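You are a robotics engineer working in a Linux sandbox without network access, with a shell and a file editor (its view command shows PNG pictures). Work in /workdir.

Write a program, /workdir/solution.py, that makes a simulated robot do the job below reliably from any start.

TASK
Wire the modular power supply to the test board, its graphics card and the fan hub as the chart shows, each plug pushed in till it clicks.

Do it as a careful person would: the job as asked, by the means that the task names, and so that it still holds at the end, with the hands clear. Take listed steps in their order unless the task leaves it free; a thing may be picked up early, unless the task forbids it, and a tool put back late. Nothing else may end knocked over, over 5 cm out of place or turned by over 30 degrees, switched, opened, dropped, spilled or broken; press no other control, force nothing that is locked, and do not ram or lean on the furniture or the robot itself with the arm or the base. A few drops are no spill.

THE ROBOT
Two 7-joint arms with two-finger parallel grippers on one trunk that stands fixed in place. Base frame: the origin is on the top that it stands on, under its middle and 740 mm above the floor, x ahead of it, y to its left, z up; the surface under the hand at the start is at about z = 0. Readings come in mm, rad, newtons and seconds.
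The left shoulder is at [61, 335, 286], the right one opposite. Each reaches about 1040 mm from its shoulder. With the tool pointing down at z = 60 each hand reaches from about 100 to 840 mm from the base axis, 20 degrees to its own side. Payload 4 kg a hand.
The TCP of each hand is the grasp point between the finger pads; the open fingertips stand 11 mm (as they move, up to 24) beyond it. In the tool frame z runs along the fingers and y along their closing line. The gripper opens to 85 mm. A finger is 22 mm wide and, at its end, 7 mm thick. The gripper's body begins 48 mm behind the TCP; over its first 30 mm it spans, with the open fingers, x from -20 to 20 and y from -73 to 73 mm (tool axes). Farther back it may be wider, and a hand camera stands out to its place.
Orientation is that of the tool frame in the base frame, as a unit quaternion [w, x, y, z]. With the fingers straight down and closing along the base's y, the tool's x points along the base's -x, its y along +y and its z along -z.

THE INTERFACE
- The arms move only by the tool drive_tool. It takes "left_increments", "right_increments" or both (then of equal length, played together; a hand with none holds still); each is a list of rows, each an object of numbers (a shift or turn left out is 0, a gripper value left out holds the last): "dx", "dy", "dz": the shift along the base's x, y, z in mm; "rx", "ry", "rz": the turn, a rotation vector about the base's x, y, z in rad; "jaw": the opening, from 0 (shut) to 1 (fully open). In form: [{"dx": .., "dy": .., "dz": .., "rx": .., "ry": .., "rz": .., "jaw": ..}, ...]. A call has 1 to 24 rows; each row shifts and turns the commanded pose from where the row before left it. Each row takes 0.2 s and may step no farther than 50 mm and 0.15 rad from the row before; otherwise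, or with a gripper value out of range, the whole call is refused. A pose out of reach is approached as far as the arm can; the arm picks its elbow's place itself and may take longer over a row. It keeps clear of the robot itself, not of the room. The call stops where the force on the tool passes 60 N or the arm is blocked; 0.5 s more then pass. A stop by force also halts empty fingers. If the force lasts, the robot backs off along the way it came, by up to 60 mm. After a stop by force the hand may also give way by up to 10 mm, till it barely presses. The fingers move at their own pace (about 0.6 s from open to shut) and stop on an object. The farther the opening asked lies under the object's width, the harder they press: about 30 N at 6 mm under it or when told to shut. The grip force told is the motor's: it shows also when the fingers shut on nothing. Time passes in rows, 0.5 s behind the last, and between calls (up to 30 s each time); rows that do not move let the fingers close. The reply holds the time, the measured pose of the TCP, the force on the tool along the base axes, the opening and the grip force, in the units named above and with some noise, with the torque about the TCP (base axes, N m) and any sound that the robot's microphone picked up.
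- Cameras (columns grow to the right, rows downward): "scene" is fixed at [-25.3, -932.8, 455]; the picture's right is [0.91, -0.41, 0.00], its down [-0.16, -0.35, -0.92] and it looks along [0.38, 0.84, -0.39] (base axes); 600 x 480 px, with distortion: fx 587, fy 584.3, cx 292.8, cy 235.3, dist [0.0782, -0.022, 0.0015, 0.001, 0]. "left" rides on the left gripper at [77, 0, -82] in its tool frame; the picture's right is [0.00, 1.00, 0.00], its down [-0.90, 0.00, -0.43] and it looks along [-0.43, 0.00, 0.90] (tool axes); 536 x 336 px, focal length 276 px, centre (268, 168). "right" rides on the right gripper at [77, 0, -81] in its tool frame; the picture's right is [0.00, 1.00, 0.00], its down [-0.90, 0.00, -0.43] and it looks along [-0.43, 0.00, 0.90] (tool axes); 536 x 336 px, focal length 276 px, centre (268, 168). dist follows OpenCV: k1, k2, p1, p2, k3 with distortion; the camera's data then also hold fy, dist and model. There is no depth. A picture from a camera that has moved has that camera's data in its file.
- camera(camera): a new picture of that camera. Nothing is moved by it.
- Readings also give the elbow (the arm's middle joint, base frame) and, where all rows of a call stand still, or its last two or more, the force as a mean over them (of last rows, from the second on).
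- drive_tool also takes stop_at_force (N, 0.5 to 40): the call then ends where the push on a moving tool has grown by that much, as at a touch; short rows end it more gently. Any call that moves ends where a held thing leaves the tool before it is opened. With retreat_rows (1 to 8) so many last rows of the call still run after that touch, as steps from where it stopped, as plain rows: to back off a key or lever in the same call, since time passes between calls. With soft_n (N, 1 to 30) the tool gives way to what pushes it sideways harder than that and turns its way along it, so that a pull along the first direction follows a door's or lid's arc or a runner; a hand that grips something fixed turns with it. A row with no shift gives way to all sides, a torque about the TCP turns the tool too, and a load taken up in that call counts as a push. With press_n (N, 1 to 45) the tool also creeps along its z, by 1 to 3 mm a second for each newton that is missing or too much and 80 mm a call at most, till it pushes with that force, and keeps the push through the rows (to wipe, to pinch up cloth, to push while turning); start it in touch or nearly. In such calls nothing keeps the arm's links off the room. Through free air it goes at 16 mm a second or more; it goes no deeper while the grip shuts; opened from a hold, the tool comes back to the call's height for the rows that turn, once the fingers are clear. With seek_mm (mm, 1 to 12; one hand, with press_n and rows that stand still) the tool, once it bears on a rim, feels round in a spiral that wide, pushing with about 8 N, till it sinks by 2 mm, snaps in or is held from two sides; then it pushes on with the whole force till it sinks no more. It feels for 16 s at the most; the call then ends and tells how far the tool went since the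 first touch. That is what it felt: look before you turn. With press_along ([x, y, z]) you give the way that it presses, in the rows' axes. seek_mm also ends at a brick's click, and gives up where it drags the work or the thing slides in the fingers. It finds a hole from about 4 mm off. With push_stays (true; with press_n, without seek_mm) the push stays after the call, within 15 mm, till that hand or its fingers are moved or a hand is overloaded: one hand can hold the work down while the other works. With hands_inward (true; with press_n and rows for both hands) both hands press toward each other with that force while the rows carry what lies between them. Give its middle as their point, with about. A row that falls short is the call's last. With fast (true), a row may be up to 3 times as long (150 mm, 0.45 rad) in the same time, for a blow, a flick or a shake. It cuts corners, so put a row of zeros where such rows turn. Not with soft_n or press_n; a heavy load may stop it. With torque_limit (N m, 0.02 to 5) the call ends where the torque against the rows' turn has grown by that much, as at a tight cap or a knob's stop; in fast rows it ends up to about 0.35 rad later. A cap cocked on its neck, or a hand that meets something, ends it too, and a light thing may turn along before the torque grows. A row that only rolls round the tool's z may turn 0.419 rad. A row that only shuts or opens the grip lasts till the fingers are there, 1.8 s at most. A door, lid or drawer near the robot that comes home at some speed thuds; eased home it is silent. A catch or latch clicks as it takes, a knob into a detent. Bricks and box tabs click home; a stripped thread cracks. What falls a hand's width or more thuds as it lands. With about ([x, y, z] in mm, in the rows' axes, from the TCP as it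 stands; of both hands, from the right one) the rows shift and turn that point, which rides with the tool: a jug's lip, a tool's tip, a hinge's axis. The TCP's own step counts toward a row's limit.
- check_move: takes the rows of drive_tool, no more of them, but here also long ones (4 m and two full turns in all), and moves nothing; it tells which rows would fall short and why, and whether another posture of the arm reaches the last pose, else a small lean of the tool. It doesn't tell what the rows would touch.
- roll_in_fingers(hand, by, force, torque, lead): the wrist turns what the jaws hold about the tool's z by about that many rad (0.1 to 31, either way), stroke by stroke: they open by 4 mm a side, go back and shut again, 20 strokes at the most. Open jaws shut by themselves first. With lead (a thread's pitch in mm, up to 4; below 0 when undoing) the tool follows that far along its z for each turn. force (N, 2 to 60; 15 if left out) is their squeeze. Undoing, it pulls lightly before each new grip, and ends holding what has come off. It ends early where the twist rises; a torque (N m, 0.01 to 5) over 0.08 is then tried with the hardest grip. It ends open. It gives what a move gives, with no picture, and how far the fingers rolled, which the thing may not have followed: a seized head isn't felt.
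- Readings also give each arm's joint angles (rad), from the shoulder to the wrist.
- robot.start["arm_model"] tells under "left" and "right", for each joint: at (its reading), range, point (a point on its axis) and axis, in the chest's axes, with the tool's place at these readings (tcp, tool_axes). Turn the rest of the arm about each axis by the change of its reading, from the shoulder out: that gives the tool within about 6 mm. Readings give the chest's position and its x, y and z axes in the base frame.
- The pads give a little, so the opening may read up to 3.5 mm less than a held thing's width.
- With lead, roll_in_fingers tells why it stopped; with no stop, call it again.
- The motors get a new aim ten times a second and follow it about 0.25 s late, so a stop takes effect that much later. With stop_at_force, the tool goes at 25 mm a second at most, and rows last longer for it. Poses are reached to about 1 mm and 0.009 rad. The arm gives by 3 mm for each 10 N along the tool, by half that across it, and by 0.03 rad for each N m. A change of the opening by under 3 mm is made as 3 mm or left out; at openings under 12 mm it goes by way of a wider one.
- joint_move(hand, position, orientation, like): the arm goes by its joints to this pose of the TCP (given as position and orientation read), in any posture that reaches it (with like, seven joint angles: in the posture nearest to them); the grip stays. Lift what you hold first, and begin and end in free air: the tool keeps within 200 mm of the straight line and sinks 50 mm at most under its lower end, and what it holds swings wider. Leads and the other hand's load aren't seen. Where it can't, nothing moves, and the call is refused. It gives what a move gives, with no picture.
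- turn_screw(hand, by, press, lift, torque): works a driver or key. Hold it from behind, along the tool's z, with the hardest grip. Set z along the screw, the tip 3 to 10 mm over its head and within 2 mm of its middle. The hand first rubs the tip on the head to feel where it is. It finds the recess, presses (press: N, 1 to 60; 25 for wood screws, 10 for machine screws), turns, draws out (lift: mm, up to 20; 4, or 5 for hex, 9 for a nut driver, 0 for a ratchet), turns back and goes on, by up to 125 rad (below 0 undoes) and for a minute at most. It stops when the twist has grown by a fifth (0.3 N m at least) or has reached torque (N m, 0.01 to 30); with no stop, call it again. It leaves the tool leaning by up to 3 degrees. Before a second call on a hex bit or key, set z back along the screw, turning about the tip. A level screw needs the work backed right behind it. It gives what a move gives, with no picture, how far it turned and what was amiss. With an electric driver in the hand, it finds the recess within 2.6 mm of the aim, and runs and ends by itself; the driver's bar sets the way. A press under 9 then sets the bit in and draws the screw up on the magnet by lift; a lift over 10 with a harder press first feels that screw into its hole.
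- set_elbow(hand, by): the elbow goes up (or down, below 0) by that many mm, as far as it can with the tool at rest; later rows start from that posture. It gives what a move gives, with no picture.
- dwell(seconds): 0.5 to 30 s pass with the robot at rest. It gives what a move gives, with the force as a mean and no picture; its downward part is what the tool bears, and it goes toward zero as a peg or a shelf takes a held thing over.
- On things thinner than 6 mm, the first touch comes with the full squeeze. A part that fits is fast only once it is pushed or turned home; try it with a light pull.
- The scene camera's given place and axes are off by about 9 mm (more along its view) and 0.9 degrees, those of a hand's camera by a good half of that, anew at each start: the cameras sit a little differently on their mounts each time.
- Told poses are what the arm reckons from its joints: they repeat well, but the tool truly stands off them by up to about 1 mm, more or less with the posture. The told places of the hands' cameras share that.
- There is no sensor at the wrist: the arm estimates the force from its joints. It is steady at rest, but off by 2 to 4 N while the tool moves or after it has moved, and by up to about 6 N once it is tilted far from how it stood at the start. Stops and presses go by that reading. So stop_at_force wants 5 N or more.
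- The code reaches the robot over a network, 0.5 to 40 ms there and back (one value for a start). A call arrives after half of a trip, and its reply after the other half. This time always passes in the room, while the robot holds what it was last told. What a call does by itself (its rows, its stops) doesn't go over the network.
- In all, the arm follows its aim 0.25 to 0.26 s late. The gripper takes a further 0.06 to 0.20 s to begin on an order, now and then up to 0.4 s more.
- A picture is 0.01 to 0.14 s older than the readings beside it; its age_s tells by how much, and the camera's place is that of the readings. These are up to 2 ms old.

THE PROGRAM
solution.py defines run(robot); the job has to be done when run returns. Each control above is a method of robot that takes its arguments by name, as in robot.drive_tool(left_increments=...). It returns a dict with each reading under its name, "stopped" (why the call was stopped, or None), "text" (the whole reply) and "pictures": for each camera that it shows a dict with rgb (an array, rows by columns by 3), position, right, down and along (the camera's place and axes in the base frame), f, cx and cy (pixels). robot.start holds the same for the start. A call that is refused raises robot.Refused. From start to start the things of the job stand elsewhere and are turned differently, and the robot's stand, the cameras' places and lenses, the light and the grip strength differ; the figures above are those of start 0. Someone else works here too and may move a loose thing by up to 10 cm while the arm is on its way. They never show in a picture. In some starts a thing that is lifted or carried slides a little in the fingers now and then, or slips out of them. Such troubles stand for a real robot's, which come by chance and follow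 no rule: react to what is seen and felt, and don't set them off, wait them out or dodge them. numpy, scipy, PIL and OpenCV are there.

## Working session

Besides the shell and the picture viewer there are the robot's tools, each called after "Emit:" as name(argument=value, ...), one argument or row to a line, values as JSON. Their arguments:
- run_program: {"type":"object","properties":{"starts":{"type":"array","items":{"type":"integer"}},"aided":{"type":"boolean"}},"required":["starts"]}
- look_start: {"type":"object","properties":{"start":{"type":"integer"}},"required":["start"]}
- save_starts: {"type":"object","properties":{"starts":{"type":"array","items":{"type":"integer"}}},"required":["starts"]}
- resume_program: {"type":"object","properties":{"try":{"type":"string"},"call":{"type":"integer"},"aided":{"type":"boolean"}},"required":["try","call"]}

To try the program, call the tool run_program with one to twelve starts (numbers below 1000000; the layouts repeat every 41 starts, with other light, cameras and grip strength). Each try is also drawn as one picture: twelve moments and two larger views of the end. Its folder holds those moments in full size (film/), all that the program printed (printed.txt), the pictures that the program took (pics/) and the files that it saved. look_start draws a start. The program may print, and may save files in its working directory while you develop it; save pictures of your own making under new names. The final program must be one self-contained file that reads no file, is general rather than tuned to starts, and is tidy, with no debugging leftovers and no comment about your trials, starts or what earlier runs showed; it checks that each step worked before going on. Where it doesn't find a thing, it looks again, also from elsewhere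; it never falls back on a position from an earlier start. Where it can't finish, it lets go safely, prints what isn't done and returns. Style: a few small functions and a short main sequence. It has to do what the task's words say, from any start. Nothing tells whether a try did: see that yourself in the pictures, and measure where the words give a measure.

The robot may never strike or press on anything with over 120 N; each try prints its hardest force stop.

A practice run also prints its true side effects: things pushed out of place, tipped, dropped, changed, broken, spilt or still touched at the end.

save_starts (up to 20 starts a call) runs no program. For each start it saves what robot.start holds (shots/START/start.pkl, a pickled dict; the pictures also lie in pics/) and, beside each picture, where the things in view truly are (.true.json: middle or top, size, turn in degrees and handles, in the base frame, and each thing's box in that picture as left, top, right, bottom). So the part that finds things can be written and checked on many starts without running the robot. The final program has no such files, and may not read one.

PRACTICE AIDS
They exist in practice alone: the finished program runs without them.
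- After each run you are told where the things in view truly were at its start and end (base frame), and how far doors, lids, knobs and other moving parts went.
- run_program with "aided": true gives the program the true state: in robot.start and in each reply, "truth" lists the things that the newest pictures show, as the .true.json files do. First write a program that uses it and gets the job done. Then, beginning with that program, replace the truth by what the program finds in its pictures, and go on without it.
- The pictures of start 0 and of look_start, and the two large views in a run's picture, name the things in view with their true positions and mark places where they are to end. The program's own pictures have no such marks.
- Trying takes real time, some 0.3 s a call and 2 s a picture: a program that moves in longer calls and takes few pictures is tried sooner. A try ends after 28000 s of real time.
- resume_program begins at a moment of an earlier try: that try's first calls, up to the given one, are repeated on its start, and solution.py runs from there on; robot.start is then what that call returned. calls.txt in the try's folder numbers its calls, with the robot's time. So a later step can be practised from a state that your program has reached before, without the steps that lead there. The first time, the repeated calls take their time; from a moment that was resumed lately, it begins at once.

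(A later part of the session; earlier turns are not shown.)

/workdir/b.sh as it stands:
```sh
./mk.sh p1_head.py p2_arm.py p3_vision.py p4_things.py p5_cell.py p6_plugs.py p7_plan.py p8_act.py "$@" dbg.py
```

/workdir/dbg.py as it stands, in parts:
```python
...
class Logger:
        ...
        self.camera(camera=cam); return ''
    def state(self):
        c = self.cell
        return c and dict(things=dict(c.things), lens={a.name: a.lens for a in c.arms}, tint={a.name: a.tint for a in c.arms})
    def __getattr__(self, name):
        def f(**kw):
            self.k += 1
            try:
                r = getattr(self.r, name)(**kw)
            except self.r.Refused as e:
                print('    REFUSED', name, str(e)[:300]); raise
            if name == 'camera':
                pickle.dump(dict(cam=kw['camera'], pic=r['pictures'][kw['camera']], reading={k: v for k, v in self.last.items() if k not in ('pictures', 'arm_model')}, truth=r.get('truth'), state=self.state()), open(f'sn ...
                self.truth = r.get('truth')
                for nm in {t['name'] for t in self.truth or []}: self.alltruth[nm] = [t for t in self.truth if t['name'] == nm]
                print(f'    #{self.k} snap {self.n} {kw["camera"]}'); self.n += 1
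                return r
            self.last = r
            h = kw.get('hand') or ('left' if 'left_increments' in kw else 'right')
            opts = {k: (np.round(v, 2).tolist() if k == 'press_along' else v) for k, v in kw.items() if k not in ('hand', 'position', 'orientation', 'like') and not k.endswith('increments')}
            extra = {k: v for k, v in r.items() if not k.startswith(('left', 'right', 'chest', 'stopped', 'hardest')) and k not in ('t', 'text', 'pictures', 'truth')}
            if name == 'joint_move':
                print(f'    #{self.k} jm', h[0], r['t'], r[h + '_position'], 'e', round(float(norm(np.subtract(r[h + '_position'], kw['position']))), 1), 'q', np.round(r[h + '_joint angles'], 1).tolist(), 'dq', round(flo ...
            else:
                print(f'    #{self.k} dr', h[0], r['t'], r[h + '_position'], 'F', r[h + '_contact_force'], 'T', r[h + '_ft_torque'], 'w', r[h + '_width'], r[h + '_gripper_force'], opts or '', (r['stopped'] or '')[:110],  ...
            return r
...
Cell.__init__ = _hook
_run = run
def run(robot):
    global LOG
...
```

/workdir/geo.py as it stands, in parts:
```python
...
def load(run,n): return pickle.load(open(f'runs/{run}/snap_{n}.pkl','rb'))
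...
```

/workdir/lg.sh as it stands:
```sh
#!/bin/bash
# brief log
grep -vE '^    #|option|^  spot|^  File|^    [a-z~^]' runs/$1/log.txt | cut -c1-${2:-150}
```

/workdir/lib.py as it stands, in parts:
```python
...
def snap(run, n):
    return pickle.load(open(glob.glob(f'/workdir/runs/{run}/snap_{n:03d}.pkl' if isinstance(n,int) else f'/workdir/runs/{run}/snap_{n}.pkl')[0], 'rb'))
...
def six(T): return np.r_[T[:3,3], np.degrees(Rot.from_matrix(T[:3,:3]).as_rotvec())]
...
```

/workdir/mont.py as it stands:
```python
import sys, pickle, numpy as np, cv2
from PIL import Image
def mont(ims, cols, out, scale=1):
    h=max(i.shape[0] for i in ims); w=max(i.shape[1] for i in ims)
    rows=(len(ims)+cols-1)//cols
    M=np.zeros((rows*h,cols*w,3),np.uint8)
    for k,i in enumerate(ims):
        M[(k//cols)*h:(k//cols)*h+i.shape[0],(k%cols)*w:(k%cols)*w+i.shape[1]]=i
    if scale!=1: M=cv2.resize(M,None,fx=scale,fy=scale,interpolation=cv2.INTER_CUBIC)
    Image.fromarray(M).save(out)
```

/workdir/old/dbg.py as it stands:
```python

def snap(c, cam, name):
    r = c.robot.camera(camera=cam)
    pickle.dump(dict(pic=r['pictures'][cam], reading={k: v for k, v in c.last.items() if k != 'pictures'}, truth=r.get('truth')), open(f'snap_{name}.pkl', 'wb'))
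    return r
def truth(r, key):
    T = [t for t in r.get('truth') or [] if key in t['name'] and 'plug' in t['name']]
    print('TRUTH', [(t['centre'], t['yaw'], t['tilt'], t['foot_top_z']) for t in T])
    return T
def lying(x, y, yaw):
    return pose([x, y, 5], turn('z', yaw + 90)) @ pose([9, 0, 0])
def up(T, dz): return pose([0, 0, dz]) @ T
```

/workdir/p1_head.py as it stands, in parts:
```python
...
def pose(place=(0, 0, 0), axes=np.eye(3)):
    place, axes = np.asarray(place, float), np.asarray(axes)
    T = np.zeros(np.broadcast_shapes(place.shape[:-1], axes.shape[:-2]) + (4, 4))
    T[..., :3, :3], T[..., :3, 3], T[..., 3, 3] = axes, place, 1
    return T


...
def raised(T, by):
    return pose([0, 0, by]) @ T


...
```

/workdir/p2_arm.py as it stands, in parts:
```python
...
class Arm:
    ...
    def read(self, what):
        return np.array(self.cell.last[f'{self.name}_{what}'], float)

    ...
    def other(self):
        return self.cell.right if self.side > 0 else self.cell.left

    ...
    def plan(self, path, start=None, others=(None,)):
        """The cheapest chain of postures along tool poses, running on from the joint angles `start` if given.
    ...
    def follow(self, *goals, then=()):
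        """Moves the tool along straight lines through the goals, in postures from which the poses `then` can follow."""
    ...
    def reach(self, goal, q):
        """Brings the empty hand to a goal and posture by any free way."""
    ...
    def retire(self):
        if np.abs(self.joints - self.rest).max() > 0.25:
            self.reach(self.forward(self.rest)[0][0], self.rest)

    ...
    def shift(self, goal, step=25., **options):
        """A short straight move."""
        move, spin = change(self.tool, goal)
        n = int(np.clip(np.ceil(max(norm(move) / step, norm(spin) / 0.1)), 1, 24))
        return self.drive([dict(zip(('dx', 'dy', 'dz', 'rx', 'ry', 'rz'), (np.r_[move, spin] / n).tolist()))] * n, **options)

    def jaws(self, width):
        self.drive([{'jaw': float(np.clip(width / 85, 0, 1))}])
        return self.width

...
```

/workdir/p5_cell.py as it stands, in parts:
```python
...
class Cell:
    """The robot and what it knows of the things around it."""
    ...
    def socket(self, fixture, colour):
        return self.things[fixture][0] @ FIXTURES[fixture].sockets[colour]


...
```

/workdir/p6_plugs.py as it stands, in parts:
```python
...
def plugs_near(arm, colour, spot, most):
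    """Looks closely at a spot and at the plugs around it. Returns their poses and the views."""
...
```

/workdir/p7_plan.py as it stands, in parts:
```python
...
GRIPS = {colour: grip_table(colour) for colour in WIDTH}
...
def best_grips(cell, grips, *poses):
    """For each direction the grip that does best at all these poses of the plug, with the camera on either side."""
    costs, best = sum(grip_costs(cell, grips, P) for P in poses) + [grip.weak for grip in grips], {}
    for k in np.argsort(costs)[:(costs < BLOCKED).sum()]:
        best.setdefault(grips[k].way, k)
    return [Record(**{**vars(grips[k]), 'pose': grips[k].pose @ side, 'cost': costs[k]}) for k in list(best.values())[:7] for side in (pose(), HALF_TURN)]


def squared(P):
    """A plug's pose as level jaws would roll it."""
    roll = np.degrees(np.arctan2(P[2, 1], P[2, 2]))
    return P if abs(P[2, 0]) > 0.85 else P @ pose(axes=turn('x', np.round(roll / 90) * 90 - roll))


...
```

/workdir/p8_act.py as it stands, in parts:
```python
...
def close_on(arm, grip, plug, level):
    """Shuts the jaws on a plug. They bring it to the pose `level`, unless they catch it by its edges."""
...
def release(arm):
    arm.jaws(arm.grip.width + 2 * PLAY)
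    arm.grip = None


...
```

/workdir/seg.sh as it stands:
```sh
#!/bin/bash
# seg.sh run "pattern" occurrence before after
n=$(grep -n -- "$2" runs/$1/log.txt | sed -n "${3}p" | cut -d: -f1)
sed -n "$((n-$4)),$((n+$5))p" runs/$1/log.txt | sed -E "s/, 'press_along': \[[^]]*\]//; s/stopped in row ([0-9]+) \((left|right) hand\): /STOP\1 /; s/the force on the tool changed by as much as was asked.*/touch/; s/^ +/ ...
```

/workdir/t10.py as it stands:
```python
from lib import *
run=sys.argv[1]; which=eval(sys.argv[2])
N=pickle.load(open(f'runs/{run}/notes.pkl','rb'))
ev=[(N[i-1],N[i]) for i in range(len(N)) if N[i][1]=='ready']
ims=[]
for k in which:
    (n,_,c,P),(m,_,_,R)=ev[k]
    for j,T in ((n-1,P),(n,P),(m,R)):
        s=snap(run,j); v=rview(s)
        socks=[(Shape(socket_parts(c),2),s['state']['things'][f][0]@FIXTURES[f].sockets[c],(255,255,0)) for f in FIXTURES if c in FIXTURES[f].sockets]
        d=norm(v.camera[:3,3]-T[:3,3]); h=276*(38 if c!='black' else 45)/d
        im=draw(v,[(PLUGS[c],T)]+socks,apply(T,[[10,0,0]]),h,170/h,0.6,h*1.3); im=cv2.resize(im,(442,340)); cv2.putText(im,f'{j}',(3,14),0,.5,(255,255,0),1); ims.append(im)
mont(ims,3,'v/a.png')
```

```bash
cd /workdir && ./seg.sh 017_start10 "^whi-t: the left arm" 1 12 0 150 | grep -v snap; echo; ./seg.sh 017_start10 "^red-p: the right arm" 1 12 0 150| grep -v snap; echo; ./seg.sh 017_start3 "^whi-p: the left arm" 1 10 0 150| grep -v snap; echo;  ./seg.sh 017_start3 "^whi-p: the plug slipped" 1 6 0 150| grep -v snap; echo; ./seg.sh 017_start9 "^blu-p: the plug slipped" 1 8 0 150| grep -v snap; python t10.py 017_start10 "[4,5,6,9]"
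```

```text
#914 dr l 1581.0 [380.5,295.4,56.9] F [-0.1,-1.2,1.5] w 30.0 0.0   
refit white [361.  295.7   4.8] [ 0 -4 -2] [ 0.8 -0.1  0.2 -0.8 -2.2  0.3] 0.43 0.88 | truth-est [0.2 0.2 0.9] yaw -1.0 tilt 90 z [0.0,14.0]
#916 dr l 1581.9 [379.9,295.7,41.2] F [0.8,-0.5,2.0] w 29.7 0.0   
#917 dr l 1583.4 [376.8,296.2,28.1] F [-0.3,-2.9,2.0] w 29.7 0.1 {stop_at_force: 8}  
#918 dr l 1584.5 [376.8,296.3,28.1] F [-0.2,-2.5,2.0] w 15.9 40.6   
#919 dr l 1585.2 [377.3,295.8,53.6] F [0.8,-0.4,1.3] w 15.9 41.2   
refit white [362.  295.7  30.3] [ -1 -10   0] [ 0.5  0.4 -0.  -0.3 -7.6 -1.1] 0.36 0.62 | truth-est [-0.6  0.   1.4] yaw -1.0 tilt 90 z [26.0,39.0]
handover 23 [415.6 250.6 185.4 -17.3  15.1  82.5] (18.8,1.0,80) [0.2 0.  1. ]
#921 jm l 1587.5 [377.3,296.0,78.6] e 0.3 q [-0.3,0.6,-0.6,2.1,0.4,0.7,2.6] dq 0.03 F [0.2,-1.1,1.0] w 15.9  
#922 jm l 1589.4 [390.8,289.1,118.1] e 0.2 q [-0.5,0.6,-0.5,2.0,0.1,0.9,2.6] dq 0.03 F [-0.3,-0.3,1.2] w 0.0 stopped (left hand): the held thing left 
whi-t: the left arm did not get there: stopped (left hand): the held thing left the tool; the commanded pose is now the measured one

#1382 jm r 2366.0 [394.2,278.1,87.2] e 0.5 q [0.9,1.3,-0.9,0.5,0.9,1.5,0.0] dq 0.1 F [0.4,1.2,0.9] w 25.7  {stops so far: 1,the hardest at 70 N}
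#1383 dr r 2366.9 [394.8,277.0,57.1] F [0.8,0.7,0.4] w 25.7 0.0   {stops so far: 1,the hardest at 70 N}
refit red [392.8 260.6   7.9] [ 77  22 -94] [ 0.2  0.3  0.1 -1.1 -0.3  1.4] 0.41 0.6 | truth-est [ 0.3 -2.1  0.1] yaw 166.0 tilt 66 z [-2.0,27.0]
#1385 dr r 2368.0 [394.0,277.1,42.2] F [0.2,0.3,0.8] w 25.7 0.1   {stops so far: 1,the hardest at 70 N}
#1386 dr r 2369.8 [393.7,276.8,27.1] F [0.3,1.9,2.0] w 25.7 0.1 {stop_at_force: 8}  {stops so far: 1,the hardest at 70 N}
#1387 dr r 2370.9 [393.7,276.8,27.1] F [0.4,1.9,2.0] w 12.4 40.4   {stops so far: 1,the hardest at 70 N}
#1388 dr r 2371.6 [394.0,276.7,51.5] F [0.4,0.6,-0.5] w 12.4 40.6   {stops so far: 1,the hardest at 70 N}
refit red [392.  260.   32.2] [ 76  24 -90] [-0.6  0.5  1.  -0.1  1.   3.5] 0.3 -0.03 | truth-est [ 0.4 -1.4 -1.8] yaw 166.0 tilt 66 z [23.0,51.0]
handover 27 [385.8 -51.6 141.5 -36.5  52.9  48.7] (14.6,1.0,30) [-0.9 -0.  -0.5]
#1390 jm r 2375.6 [393.8,277.2,99.4] e 0.5 q [0.9,1.2,-0.6,0.5,0.6,1.5,0.1] dq 0.02 F [-0.5,0.8,-0.3] w 0.0 stopped (right hand): the held thing left 
red-p: the right arm did not get there: stopped (right hand): the held thing left the tool; the commanded pose is now the measured one

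refit white [317.1 263.4  10. ] [ 80  12 -57] [ 0.1  0.2 -0.2  0.3  0.4 -0.4] 0.27 0.43 | truth-est [ 0.5 -1.   0.8] yaw 99.0 tilt 76 z [-2.0,29.0]
#597 dr l 1000.1 [317.2,279.5,42.3] F [2.4,-0.8,-1.3] w 27.0 0.1   
#598 dr l 1001.6 [317.2,279.1,28.0] F [2.4,-0.5,-1.0] w 27.0 0.1 {stop_at_force: 8}  
#599 dr l 1002.8 [317.2,279.1,28.1] F [1.8,0.2,-1.5] w 16.0 37.2   
#600 dr l 1003.6 [317.2,279.1,53.4] F [1.3,0.9,-2.0] w 16.0 36.9   
refit white [316.4 264.7  34.2] [ 83  10 -63] [ 1.3  1.2  0.4 -5.4 -3.  -0.1] 0.25 0.11 | truth-est [-0.7 -1.7  1.5] yaw 104.0 tilt 77 z [23.0,54.0]
handover 25 [404.8  55.1 145.6 -39.3   1.5 127.7] (18.8,1.0,30) [0.9 0.  0.5]
#602 jm l 1006.9 [316.5,279.3,122.1] e 2.2 q [0.1,0.2,-0.0,2.3,-0.1,0.6,1.6] dq 0.02 F [2.0,-0.9,-1.3] w 0.0 stopped (left hand): the held thing left 
whi-p: the left arm did not get there: stopped (left hand): the held thing left the tool; the commanded pose is now the measured one

refit white [322.9 294.9  10.7] [ 80  10 -65] [-0.1 -0.3 -0.3 -0.2  0.8  2.8] 0.36 0.61 | truth-est [ 0.4 -0.2 -0.2] yaw 97.0 tilt 81 z [-1.0,27.0]
#641 dr r 1076.4 [340.6,304.5,47.4] F [1.1,0.5,0.0] w 27.0 0.2   
#642 dr r 1078.2 [332.6,306.7,33.0] F [2.0,0.4,-0.8] w 27.0 0.1 {stop_at_force: 8}  
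#643 dr r 1079.3 [332.6,306.6,32.9] F [2.0,0.5,-0.6] w 12.2 37.1   
#644 dr r 1080.3 [332.8,306.7,58.9] F [1.4,0.4,-0.6] w 0.0 29.4  STOP1 the held thing left the tool; the commanded pose is now the measured one 
whi-p: the plug slipped out of the fingers

#608 dr r 1103.0 [434.5,-490.8,56.6] F [0.9,-1.5,0.6] w 37.1 0.1   
refit blue [ 437.1 -489.5    5. ] [5 8 1] [ 1.4  0.1 -0.1  0.9  2.4 -1.1] 0.19 0.39 | truth-est [-1.3  0.4 -1.4] yaw 6.0 tilt 90 z [0.0,14.0]
#610 dr r 1103.9 [431.6,-489.9,43.6] F [1.3,-0.8,2.9] w 37.1 0.5   
#611 dr r 1106.2 [429.1,-491.1,32.6] F [1.5,-0.4,4.8] w 34.0 1.6 {stop_at_force: 8} STOP6 touch
#612 dr r 1107.5 [428.8,-491.2,35.0] F [-0.4,-1.0,7.9] w 23.1 29.5   
#613 dr r 1109.3 [429.3,-490.6,57.2] F [0.4,-1.3,-0.6] w 10.9 30.6   
blu-p: the plug slipped out of the fingers
```

View /workdir/v/a.png

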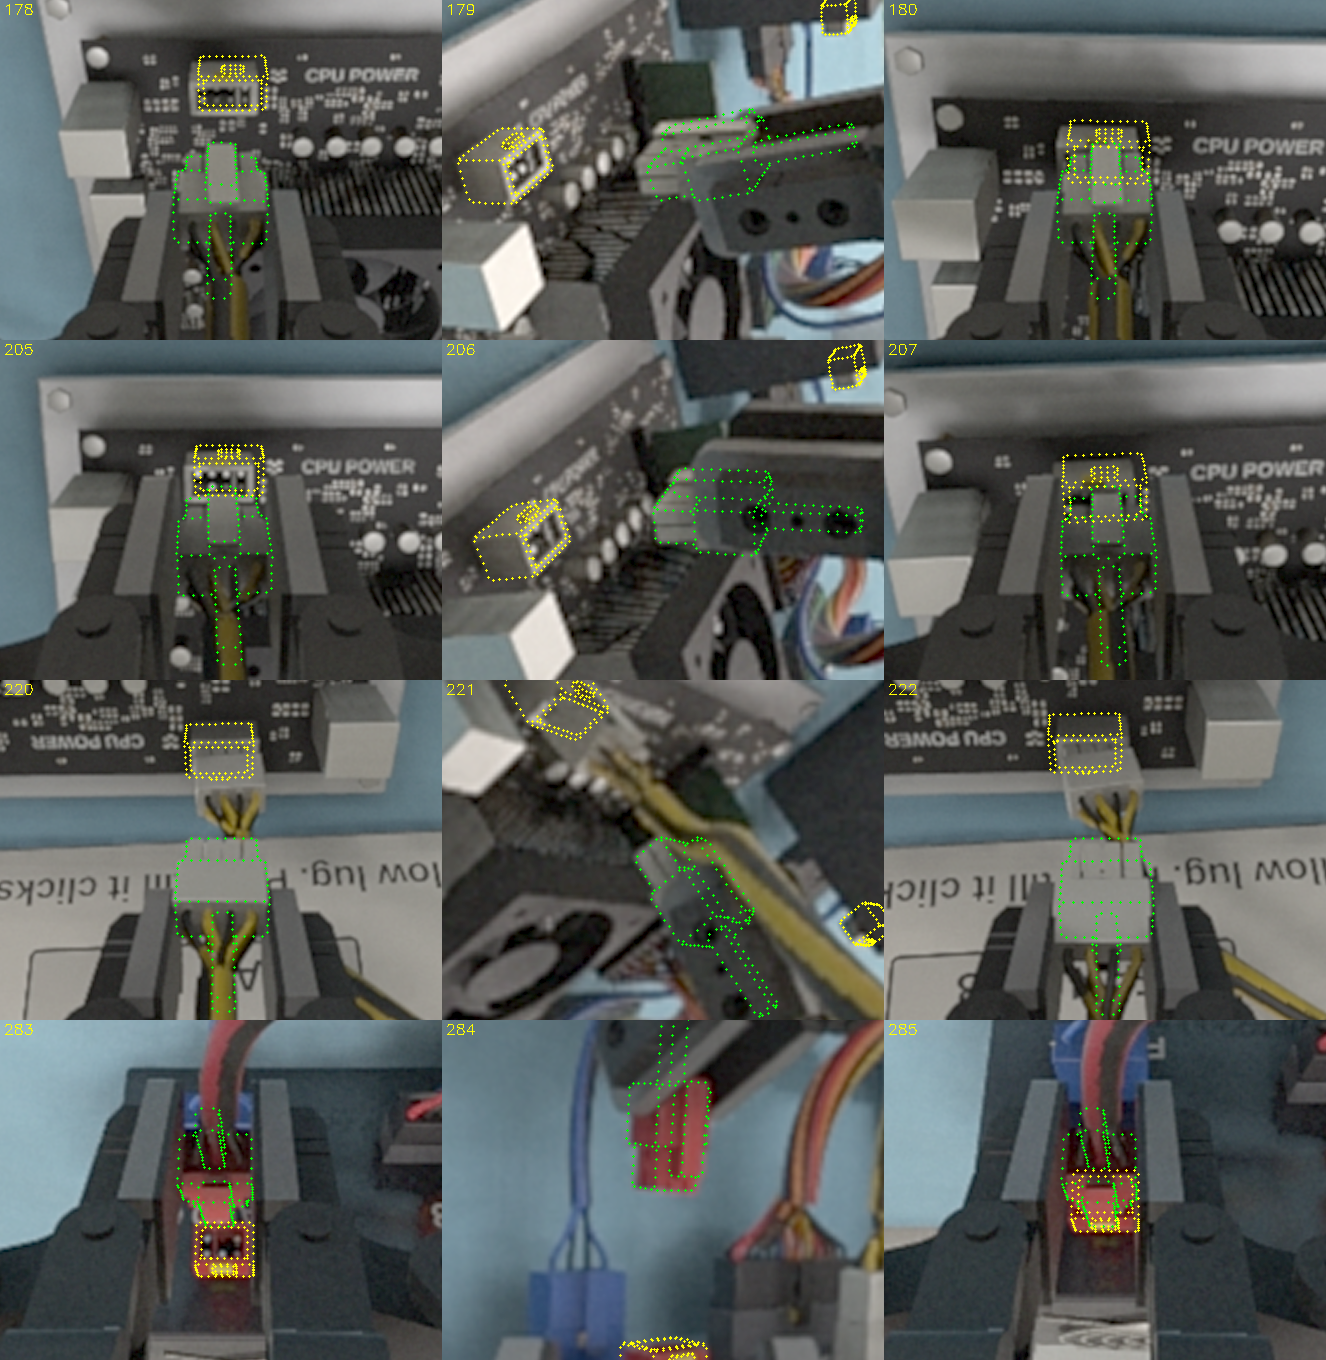

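```bash
cd /workdir && python - <<'E'
s=open('dbg.py').read()
s=s.replace("""                print('    REFUSED', name, str(e)[:300]); raise
""","""                self.record(name, kw, None); print(f'    #{self.k} REFUSED', name, str(e)[:300]); raise
            if name != 'camera': self.record(name, kw, r)
""")
s=s.replace("    def state(self):","""    def record(self, name, kw, r):
        slim = lambda r: r and {k: v for k, v in r.items() if k not in ('pictures', 'arm_model', 'truth')}
        with open('calls.pkl', 'ab') as f: pickle.dump((self.k, name, kw, slim(self.last), slim(r)), f)
    def state(self):""")
s=s.replace("tint={a.name: a.tint for a in c.arms})","tint={a.name: a.tint for a in c.arms}, rest={a.name: a.rest for a in c.arms}, grip={a.name: a.grip for a in c.arms}, call=self.k)")
s=s.replace("if not k.startswith(('left', 'right', 'chest', 'stopped', 'hardest'))","if not k.startswith(('left', 'right', 'chest', 'stop', 'hardest'))")
s=s.replace("_run = run\n","""def restore(robot, state):
    robot.start.setdefault('pictures', {}).update({n: dict(position=[0, 0, 0], right=[1, 0, 0], down=[0, 1, 0], along=[0, 0, 1]) for n in ('left', 'right')})
    cell = Cell(robot); cell.things = dict(state['things'])
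    for a in cell.arms:
        a.lens, a.tint, a.rest, a.grip = state['lens'][a.name], state['tint'][a.name], state.get('rest', {}).get(a.name, a.joints), state.get('grip', {}).get(a.name)
    return cell
_run = run
""")
open('dbg.py','w').write(s)
E
grep -n -m1 -B1 'JOB' runs/017_start3/log.txt | cut -c1-100; grep -m3 -A0 'snap [5-7] ' runs/017_start3/log.txt
python - <<'E'
import pickle
st=pickle.load(open('/workdir/runs/017_start3/snap_006.pkl','rb'))['state']
open('/workdir/x1.py','w').write('''
import base64
STATE = %r
def scene(cell, tag):
    r = cell.robot.r.camera(camera='scene'); cv2.imwrite(f'sc_{tag}.png', r['pictures']['scene']['rgb'][..., ::-1])
    print(' T', tag, [(t['name'][:5], t['centre'], t['yaw'], t['tilt']) for t in r['truth'] if 'plug' in t['name'] and t['name'].startswith(tag[:3])])
def run(robot):
    cell = restore(robot, pickle.loads(base64.b64decode(STATE)))
    for colour, near, arm in (('white', [365, 329, 0], cell.left), ('black', [426, -252, 0], cell.right)):
        arm.other.retire()
        found, views = plugs_near(arm, colour, np.array(near, float) + [0, 0, 6], 1)
        P = found[0]
        grips = [g for g in best_grips(cell, GRIPS[colour]['body'], P) if g.way[2] in (0, 10)]
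        grip = min(grips, key=lambda g: arm.plan([P @ g.pose])[0] + g.cost)
        arm.jaws(grip.width + 14)
        T = P @ grip.pose
        arm.reach(raised(T, 50), arm.plan([raised(T, 50)])[1][0]); arm.shift(T, 5, stop_at_force=8)
        close_on(arm, grip, P, P)
        for z in (100, 200, 300, 380, 460):
            arm.follow(raised(T, z)); robot.dwell(seconds=2); scene(cell, f'{colour}{z}')
        if colour == 'white':
            S = cell.socket('power supply', 'white')
            G = lambda x, y, z: pose([S[0, 3] + x, S[1, 3] + y, z]) @ arm.grip.pose
            for k, goal in enumerate((G(-20, -200, 460), G(-20, -200, 300), G(-30, -150, 200), G(-45, -50, 130), G(-45, 0, 64))):
                arm.follow(goal); robot.dwell(seconds=1); scene(cell, f'{colour}_{k}')
            release(arm); arm.shift(raised(arm.tool, 100)); arm.retire()
''' % __import__('base64').b64encode(pickle.dumps(st)))
E
./b.sh x1.py
```

```text
25-    #24 jm r 35.7 [260.3, -300.1, 339.9] e 0.3 q [-1.6, 0.5, -2.3, 2.0, 0.4, 1.5, 2.3] dq 0.11 F 
26: JOB black power supply 0
    #20 snap 5 right
--
    #27 snap 6 right
--
    #29 snap 7 right
```

Emit:
resume_program(
  try="017_start3",
  call=24,
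  aided=true,
)

```text
start 3: the program ran to its end; ended at 80 s after 30 calls; force stops 0; side effects: wire cpu plug a is still touched; picture: runs/018_start3/film.png
truly, at the start (base frame, mm): twenty-four-pin power lead middle [353.0, -325.0, 6.0]; black twenty-four-pin plug middle [426.0, -252.0, 7.0], turned -70.0 degrees; black twenty-four-pin plug middle [456.0, -333.0, 7.0], turned -70.0 degrees; eight-pin power lead middle [250.0, 298.0, 4.0]; white eight-pin plug middle [363.0, 329.0, 7.0], turned -88.0 degrees; white eight-pin plug middle [365.0, 277.0, 7.0], turned -88.0 degrees; six-pin power lead middle [210.0, 410.0, 4.0]; red six-pin plug middle [312.0, 450.0, 7.0], turned -82.0 degrees; red six-pin plug middle [319.0, 400.0, 7.0], turned -82.0 degrees; four-pin power lead middle [190.0, -412.0, 3.0]; blue four-pin plug middle [265.0, -353.0, 7.0], turned -68.0 degrees; blue four-pin plug middle [285.0, -403.0, 7.0], turned -68.0 degrees; wiring chart middle [572.0, 221.0, 133.0], turned -88.0 degrees
truly, at the end (base frame, mm): twenty-four-pin power lead middle [353.0, -325.0, 6.0]; black twenty-four-pin plug middle [426.0, -252.0, 7.0], turned -70.0 degrees; black twenty-four-pin plug middle [456.0, -333.0, 7.0], turned -70.0 degrees; eight-pin power lead middle [270.0, 332.0, 311.0]; white eight-pin plug middle [362.0, 329.0, 466.0], turned -87.0 degrees; white eight-pin plug middle [244.0, 312.0, 106.0], turned 99.0 degrees; six-pin power lead middle [210.0, 410.0, 4.0]; red six-pin plug middle [312.0, 450.0, 7.0], turned -82.0 degrees; red six-pin plug middle [319.0, 400.0, 7.0], turned -82.0 degrees; four-pin power lead middle [190.0, -412.0, 3.0]; blue four-pin plug middle [265.0, -353.0, 7.0], turned -68.0 degrees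; blue four-pin plug middle [285.0, -403.0, 7.0], turned -68.0 degrees
0 ok; 0 pops; Traceback (most recent call last):; <run_path>.Trouble: no free way for the left arm
```

```bash
cd /workdir; grep '^ T' runs/018_start3/log.txt; python - <<'E'
import cv2,glob
from mont import mont
ims=[cv2.imread(f'/workdir/runs/018_start3/sc_white{z}.png')[:330,:330,::-1] for z in (100,200,300,380,460)]
mont([im.copy() for im in ims],5,'/workdir/v/a.png')
E
```

```text
 T white100 [('white', [362.0, 329.0, 107.0], -87.0, 90), ('white', [365.0, 275.0, 9.0], -87.0, 92)]
 T white200 [('white', [362.0, 329.0, 206.0], -87.0, 90), ('white', [368.0, 257.0, 11.0], 158.0, 82)]
 T white300 [('white', [362.0, 328.0, 306.0], -87.0, 90), ('white', [375.0, 255.0, 18.0], 158.0, 50)]
 T white380 [('white', [362.0, 329.0, 386.0], -87.0, 90), ('white', [292.0, 312.0, 22.0], 101.0, 6)]
 T white460 [('white', [362.0, 329.0, 466.0], -87.0, 90), ('white', [244.0, 311.0, 106.0], 99.0, 5)]
```

View /workdir/runs/018_start3/film.png

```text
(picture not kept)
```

```bash
cd /workdir && ./seg.sh 017_start17 "^bla-t: the jaws missed" 1 7 0 150 | grep -v snap; echo;  ./seg.sh 017_start3 "no longer there" 1 4 0 150; echo; ./seg.sh 017_start9 "^bla-p: the jaws missed" 1 5 0 150 | grep -v snap; ./seg.sh 017_start9 "^bla-t: the jaws missed" 1 5 0 150 | grep -v snap; ./seg.sh 017_start9 "^bla-p: the plug must" 1 3 0 150; cat > t11.py <<'E'
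from lib import *
def fake(s):
    c=Cell.__new__(Cell); c.last=dict(s['reading']); c.things=dict(s['state']['things'])
    c.last['pictures']={n:dict(position=[0,0,0],right=[1,0,0],down=[0,1,0],along=[0,0,1]) for n in ('left','right')}
    c.left,c.right=c.arms=Arm(c,'left'),Arm(c,'right')
    for a in c.arms:
        a.lens=s['state']['lens'][a.name]; a.tint=s['state']['tint'][a.name]
        a.rest=s['state']['rest'][a.name] if 'rest' in s['state'] else np.array([.8,-.3,.5,2,.1,1.4,2.7] if a.side>0 else [-1.4,.6,-2.3,2,.4,1.6,2.2])
    return c
if __name__=='__main__':
  for run in ('017_start3','017_start9'):
    N=pickle.load(open(f'runs/{run}/notes.pkl','rb'))
    n,_,col,P=[k for k in N if k[1]=='plug' and k[2]=='red'][-1]
    c=fake(snap(run,n)); print(run,six(P).round(),P[:3,0].round(2),P[:3,2].round(2), six(inv(c.things['test board'][0])@P).round())
    for kind in ('body','nose','wire'):
        for Q in (P,squared(P)):
            g=best_grips(c,GRIPS['red'][kind],Q); print(kind,[(k.way,round(k.cost,1),[round(a.plan([Q@k.pose],None,[a.other.rest])[0]) for a in c.arms]) for k in g[:6]])
E
python t11.py; grep -A3 'JOB red power supply 0' runs/017_start3/log.txt | head -1;  ./lg.sh 017_start3 | tail -7
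```

```text
#137 dr l 230.9 [330.5,-222.5,31.5] F [-6.7,0.9,0.4] w 66.3 0.1   
refit black [ 386.7 -237.2    4.8] [-18   4   0] [3.4 0.5 0.6 0.2 2.  0.6] 0.34 0.52 | truth-est [-0.4  0.3 -0.4] yaw -19.0 tilt 86 z [-1.0,15.0]
#139 dr l 231.9 [350.2,-232.0,28.1] F [-12.4,-9.6,1.0] w 66.3 0.1   
#140 dr l 233.5 [354.5,-235.1,25.2] F [-2.3,-2.2,-1.2] w 66.3 0.6 {stop_at_force: 8} STOP6 touch
#141 dr l 234.8 [351.9,-236.0,27.7] F [-5.8,-2.8,1.4] w 10.9 32.8   
#142 dr l 237.4 [350.0,-237.2,29.7] F [0.1,0.1,-2.1] w 67.1 0.0   
bla-t: the jaws missed the plug

#162 jm l 282.4 [277.7,-196.6,79.0] e 0.4 q [1.5,0.9,0.1,1.3,0.4,1.1,1.2] dq 0.03 F [2.1,-1.1,-1.6] w 67.3  
#163 dr l 284.1 [290.3,-191.6,52.2] F [-0.4,-0.8,-2.5] w 67.3 0.0   
#164 snap 32 left
refit black [ 315.5 -182.8    5.8] [21  0  0] [-1.3 -0.4 -0.6 -1.4 -2.4  0.3] 0.19 -0.0 | truth-est [ 1.6  1.5 -0.8] yaw 19.0 tilt 90 z [0.0,14.0]
bla-p: the plug is no longer there

refit black [ 229.6 -190.7  179.4] [ 2 63 -5] [-0.8  0.2 -0.   0.3  5.6  0.3] 0.28 0.15 | truth-est [ 0.6  0.8 -1.8] yaw 7.0 tilt 34 z [167.0,207.0]
#123 dr l 193.7 [230.8,-189.6,219.4] F [0.7,-1.3,3.1] w 73.1 0.0 {stop_at_force: 8} STOP6 touch
#124 dr l 195.1 [230.9,-189.3,220.8] F [-0.4,-1.1,6.2] w 9.2 30.5   
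#125 dr l 196.2 [231.4,-189.4,220.6] F [0.3,-0.6,5.3] w 66.6 0.1   
bla-p: the jaws missed the plug
refit black [ 276.5 -273.5  183.6] [-72  54   0] [-0.3  0.   0.5 -0.2  4.4 -0. ] 0.31 0.13 | truth-est [0.2 0.7 0.1] yaw -71.0 tilt 36 z [173.0,211.0]
#283 dr l 487.8 [270.7,-258.5,204.9] F [-7.0,2.8,7.1] w 76.2 6.6 {stop_at_force: 8}  
#284 dr l 489.8 [271.7,-255.5,210.2] F [-8.8,13.4,16.5] w 35.4 28.8   
#285 dr l 491.0 [272.6,-258.9,202.4] F [-3.1,2.0,6.7] w 69.4 3.7   
bla-t: the jaws missed the plug
#69 dr r 111.8 [296.2,-412.1,49.4] F [1.0,-1.6,-1.6] w 52.4 30.5   
#70 snap 15 right
refit black [ 308.4 -405.6   27. ] [27 -7  1] [ 1.4  0.2 -2.6  0.7 -5.7  0.3] 0.28 0.63 | truth-est [-1.6  0.9  4.3] yaw 27.0 tilt 90 z [25.0,39.0]
bla-p: the plug must be taken anew
017_start3 [275. 239.   9. -99. -84.  83.] [-0.12  0.9  -0.41] [-0.89 -0.28 -0.35] [-36. 117.   9. -99. -84.  83.]
body []
body []
nose []
nose [((12.9, np.float64(0.0), 20), np.float64(7.8), [108, 535]), ((12.9, np.float64(0.0), 20), np.float64(7.8), [110, 539]), ((12.9, np.float64(0.0), 10), np.float64(8.4), [109, 369]), ((12.9, np.float64(0.0), 10), np.float64(8.4), [108, 373])]
wire []
wire []
017_start9 [ 291.  135.   14. -116.  -66.   85.] [ 0.1   0.79 -0.61] [-0.92 -0.16 -0.37] [  29.  113.   14. -116.  -66.   85.]
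body []
body []
nose []
nose [((12.9, np.float64(0.0), 20), np.float64(8.4), [107, 183]), ((12.9, np.float64(0.0), 20), np.float64(8.4), [107, 183]), ((12.9, np.float64(0.0), 10), np.float64(9.3), [107, 206]), ((12.9, np.float64(0.0), 10), np.float64(9.3), [108, 211])]
wire []
wire []
 JOB red power supply 0
 fixture power supply [462.2 -92.7   0.    0.    0.   -0. ] [-0.3 -0.2  0.   0.   0.   0.2] [0.34 0.18]
  plug red [274.7 239.    9.4] [  99   24 -111] 0.22 0.34 0.62 | truth-est [ 0.4 -0.8 -0.2] yaw 235.0 tilt 66 z [-3.0, 29.0]
red-p: no hand can get at the red plug
 JOB red power supply 3
 fixture power supply [462.7 -92.6   0.    0.    0.   -0.3] [ 0.4  0.1  0.   0.   0.  -0.3] [0.31 0.29]
  plug red [275.  238.9   9.5] [  98   25 -113] 0.15 0.31 0.58 | truth-est [ 0.5 -0.8 -0.1] yaw 235.0 tilt 66 z [-3.0, 29.0]
red-p: no hand can get at the red plug
```

```bash
cd /workdir && ./seg.sh 017_start9 "^bla-t: the jaws missed" 1 14 0 130 | grep -E "snap|dr"; ./seg.sh 017_start9 "^bla-p: the jaws missed" 1 10 0 130 | grep -E "snap|dr"; ./seg.sh 017_start17 "^bla-t: the jaws missed" 1 7 0 150 | grep snap
```

```text
#277 snap 48 right
#278 snap 49 left
#279 dr r 484.0 [281.9,-291.4,195.0] F [3.4,-4.8,-2.0] w 49.6 30.6   
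#280 dr l 484.9 [264.4,-246.4,222.5] F [-4.5,-0.6,4.2] w 74.8 3.9   
#281 snap 50 right
#282 snap 51 left
#283 dr l 487.8 [270.7,-258.5,204.9] F [-7.0,2.8,7.1] w 76.2 6.6 {stop_at_force: 8}  
#284 dr l 489.8 [271.7,-255.5,210.2] F [-8.8,13.4,16.5] w 35.4 28.8   
#285 dr l 491.0 [272.6,-258.9,202.4] F [-3.1,2.0,6.7] w 69.4 3.7   
#118 snap 25 left
#119 dr r 190.5 [254.1,-187.8,179.4] F [3.2,-1.0,-1.9] w 49.6 30.5   
#120 dr l 191.4 [231.8,-188.7,224.8] F [0.8,0.6,1.3] w 73.1 0.1   
#121 snap 26 right
#122 snap 27 left
#123 dr l 193.7 [230.8,-189.6,219.4] F [0.7,-1.3,3.1] w 73.1 0.0 {stop_at_force: 8} STOP6 touch
#124 dr l 195.1 [230.9,-189.3,220.8] F [-0.4,-1.1,6.2] w 9.2 30.5   
#125 dr l 196.2 [231.4,-189.4,220.6] F [0.3,-0.6,5.3] w 66.6 0.1   
#138 snap 25 left
```

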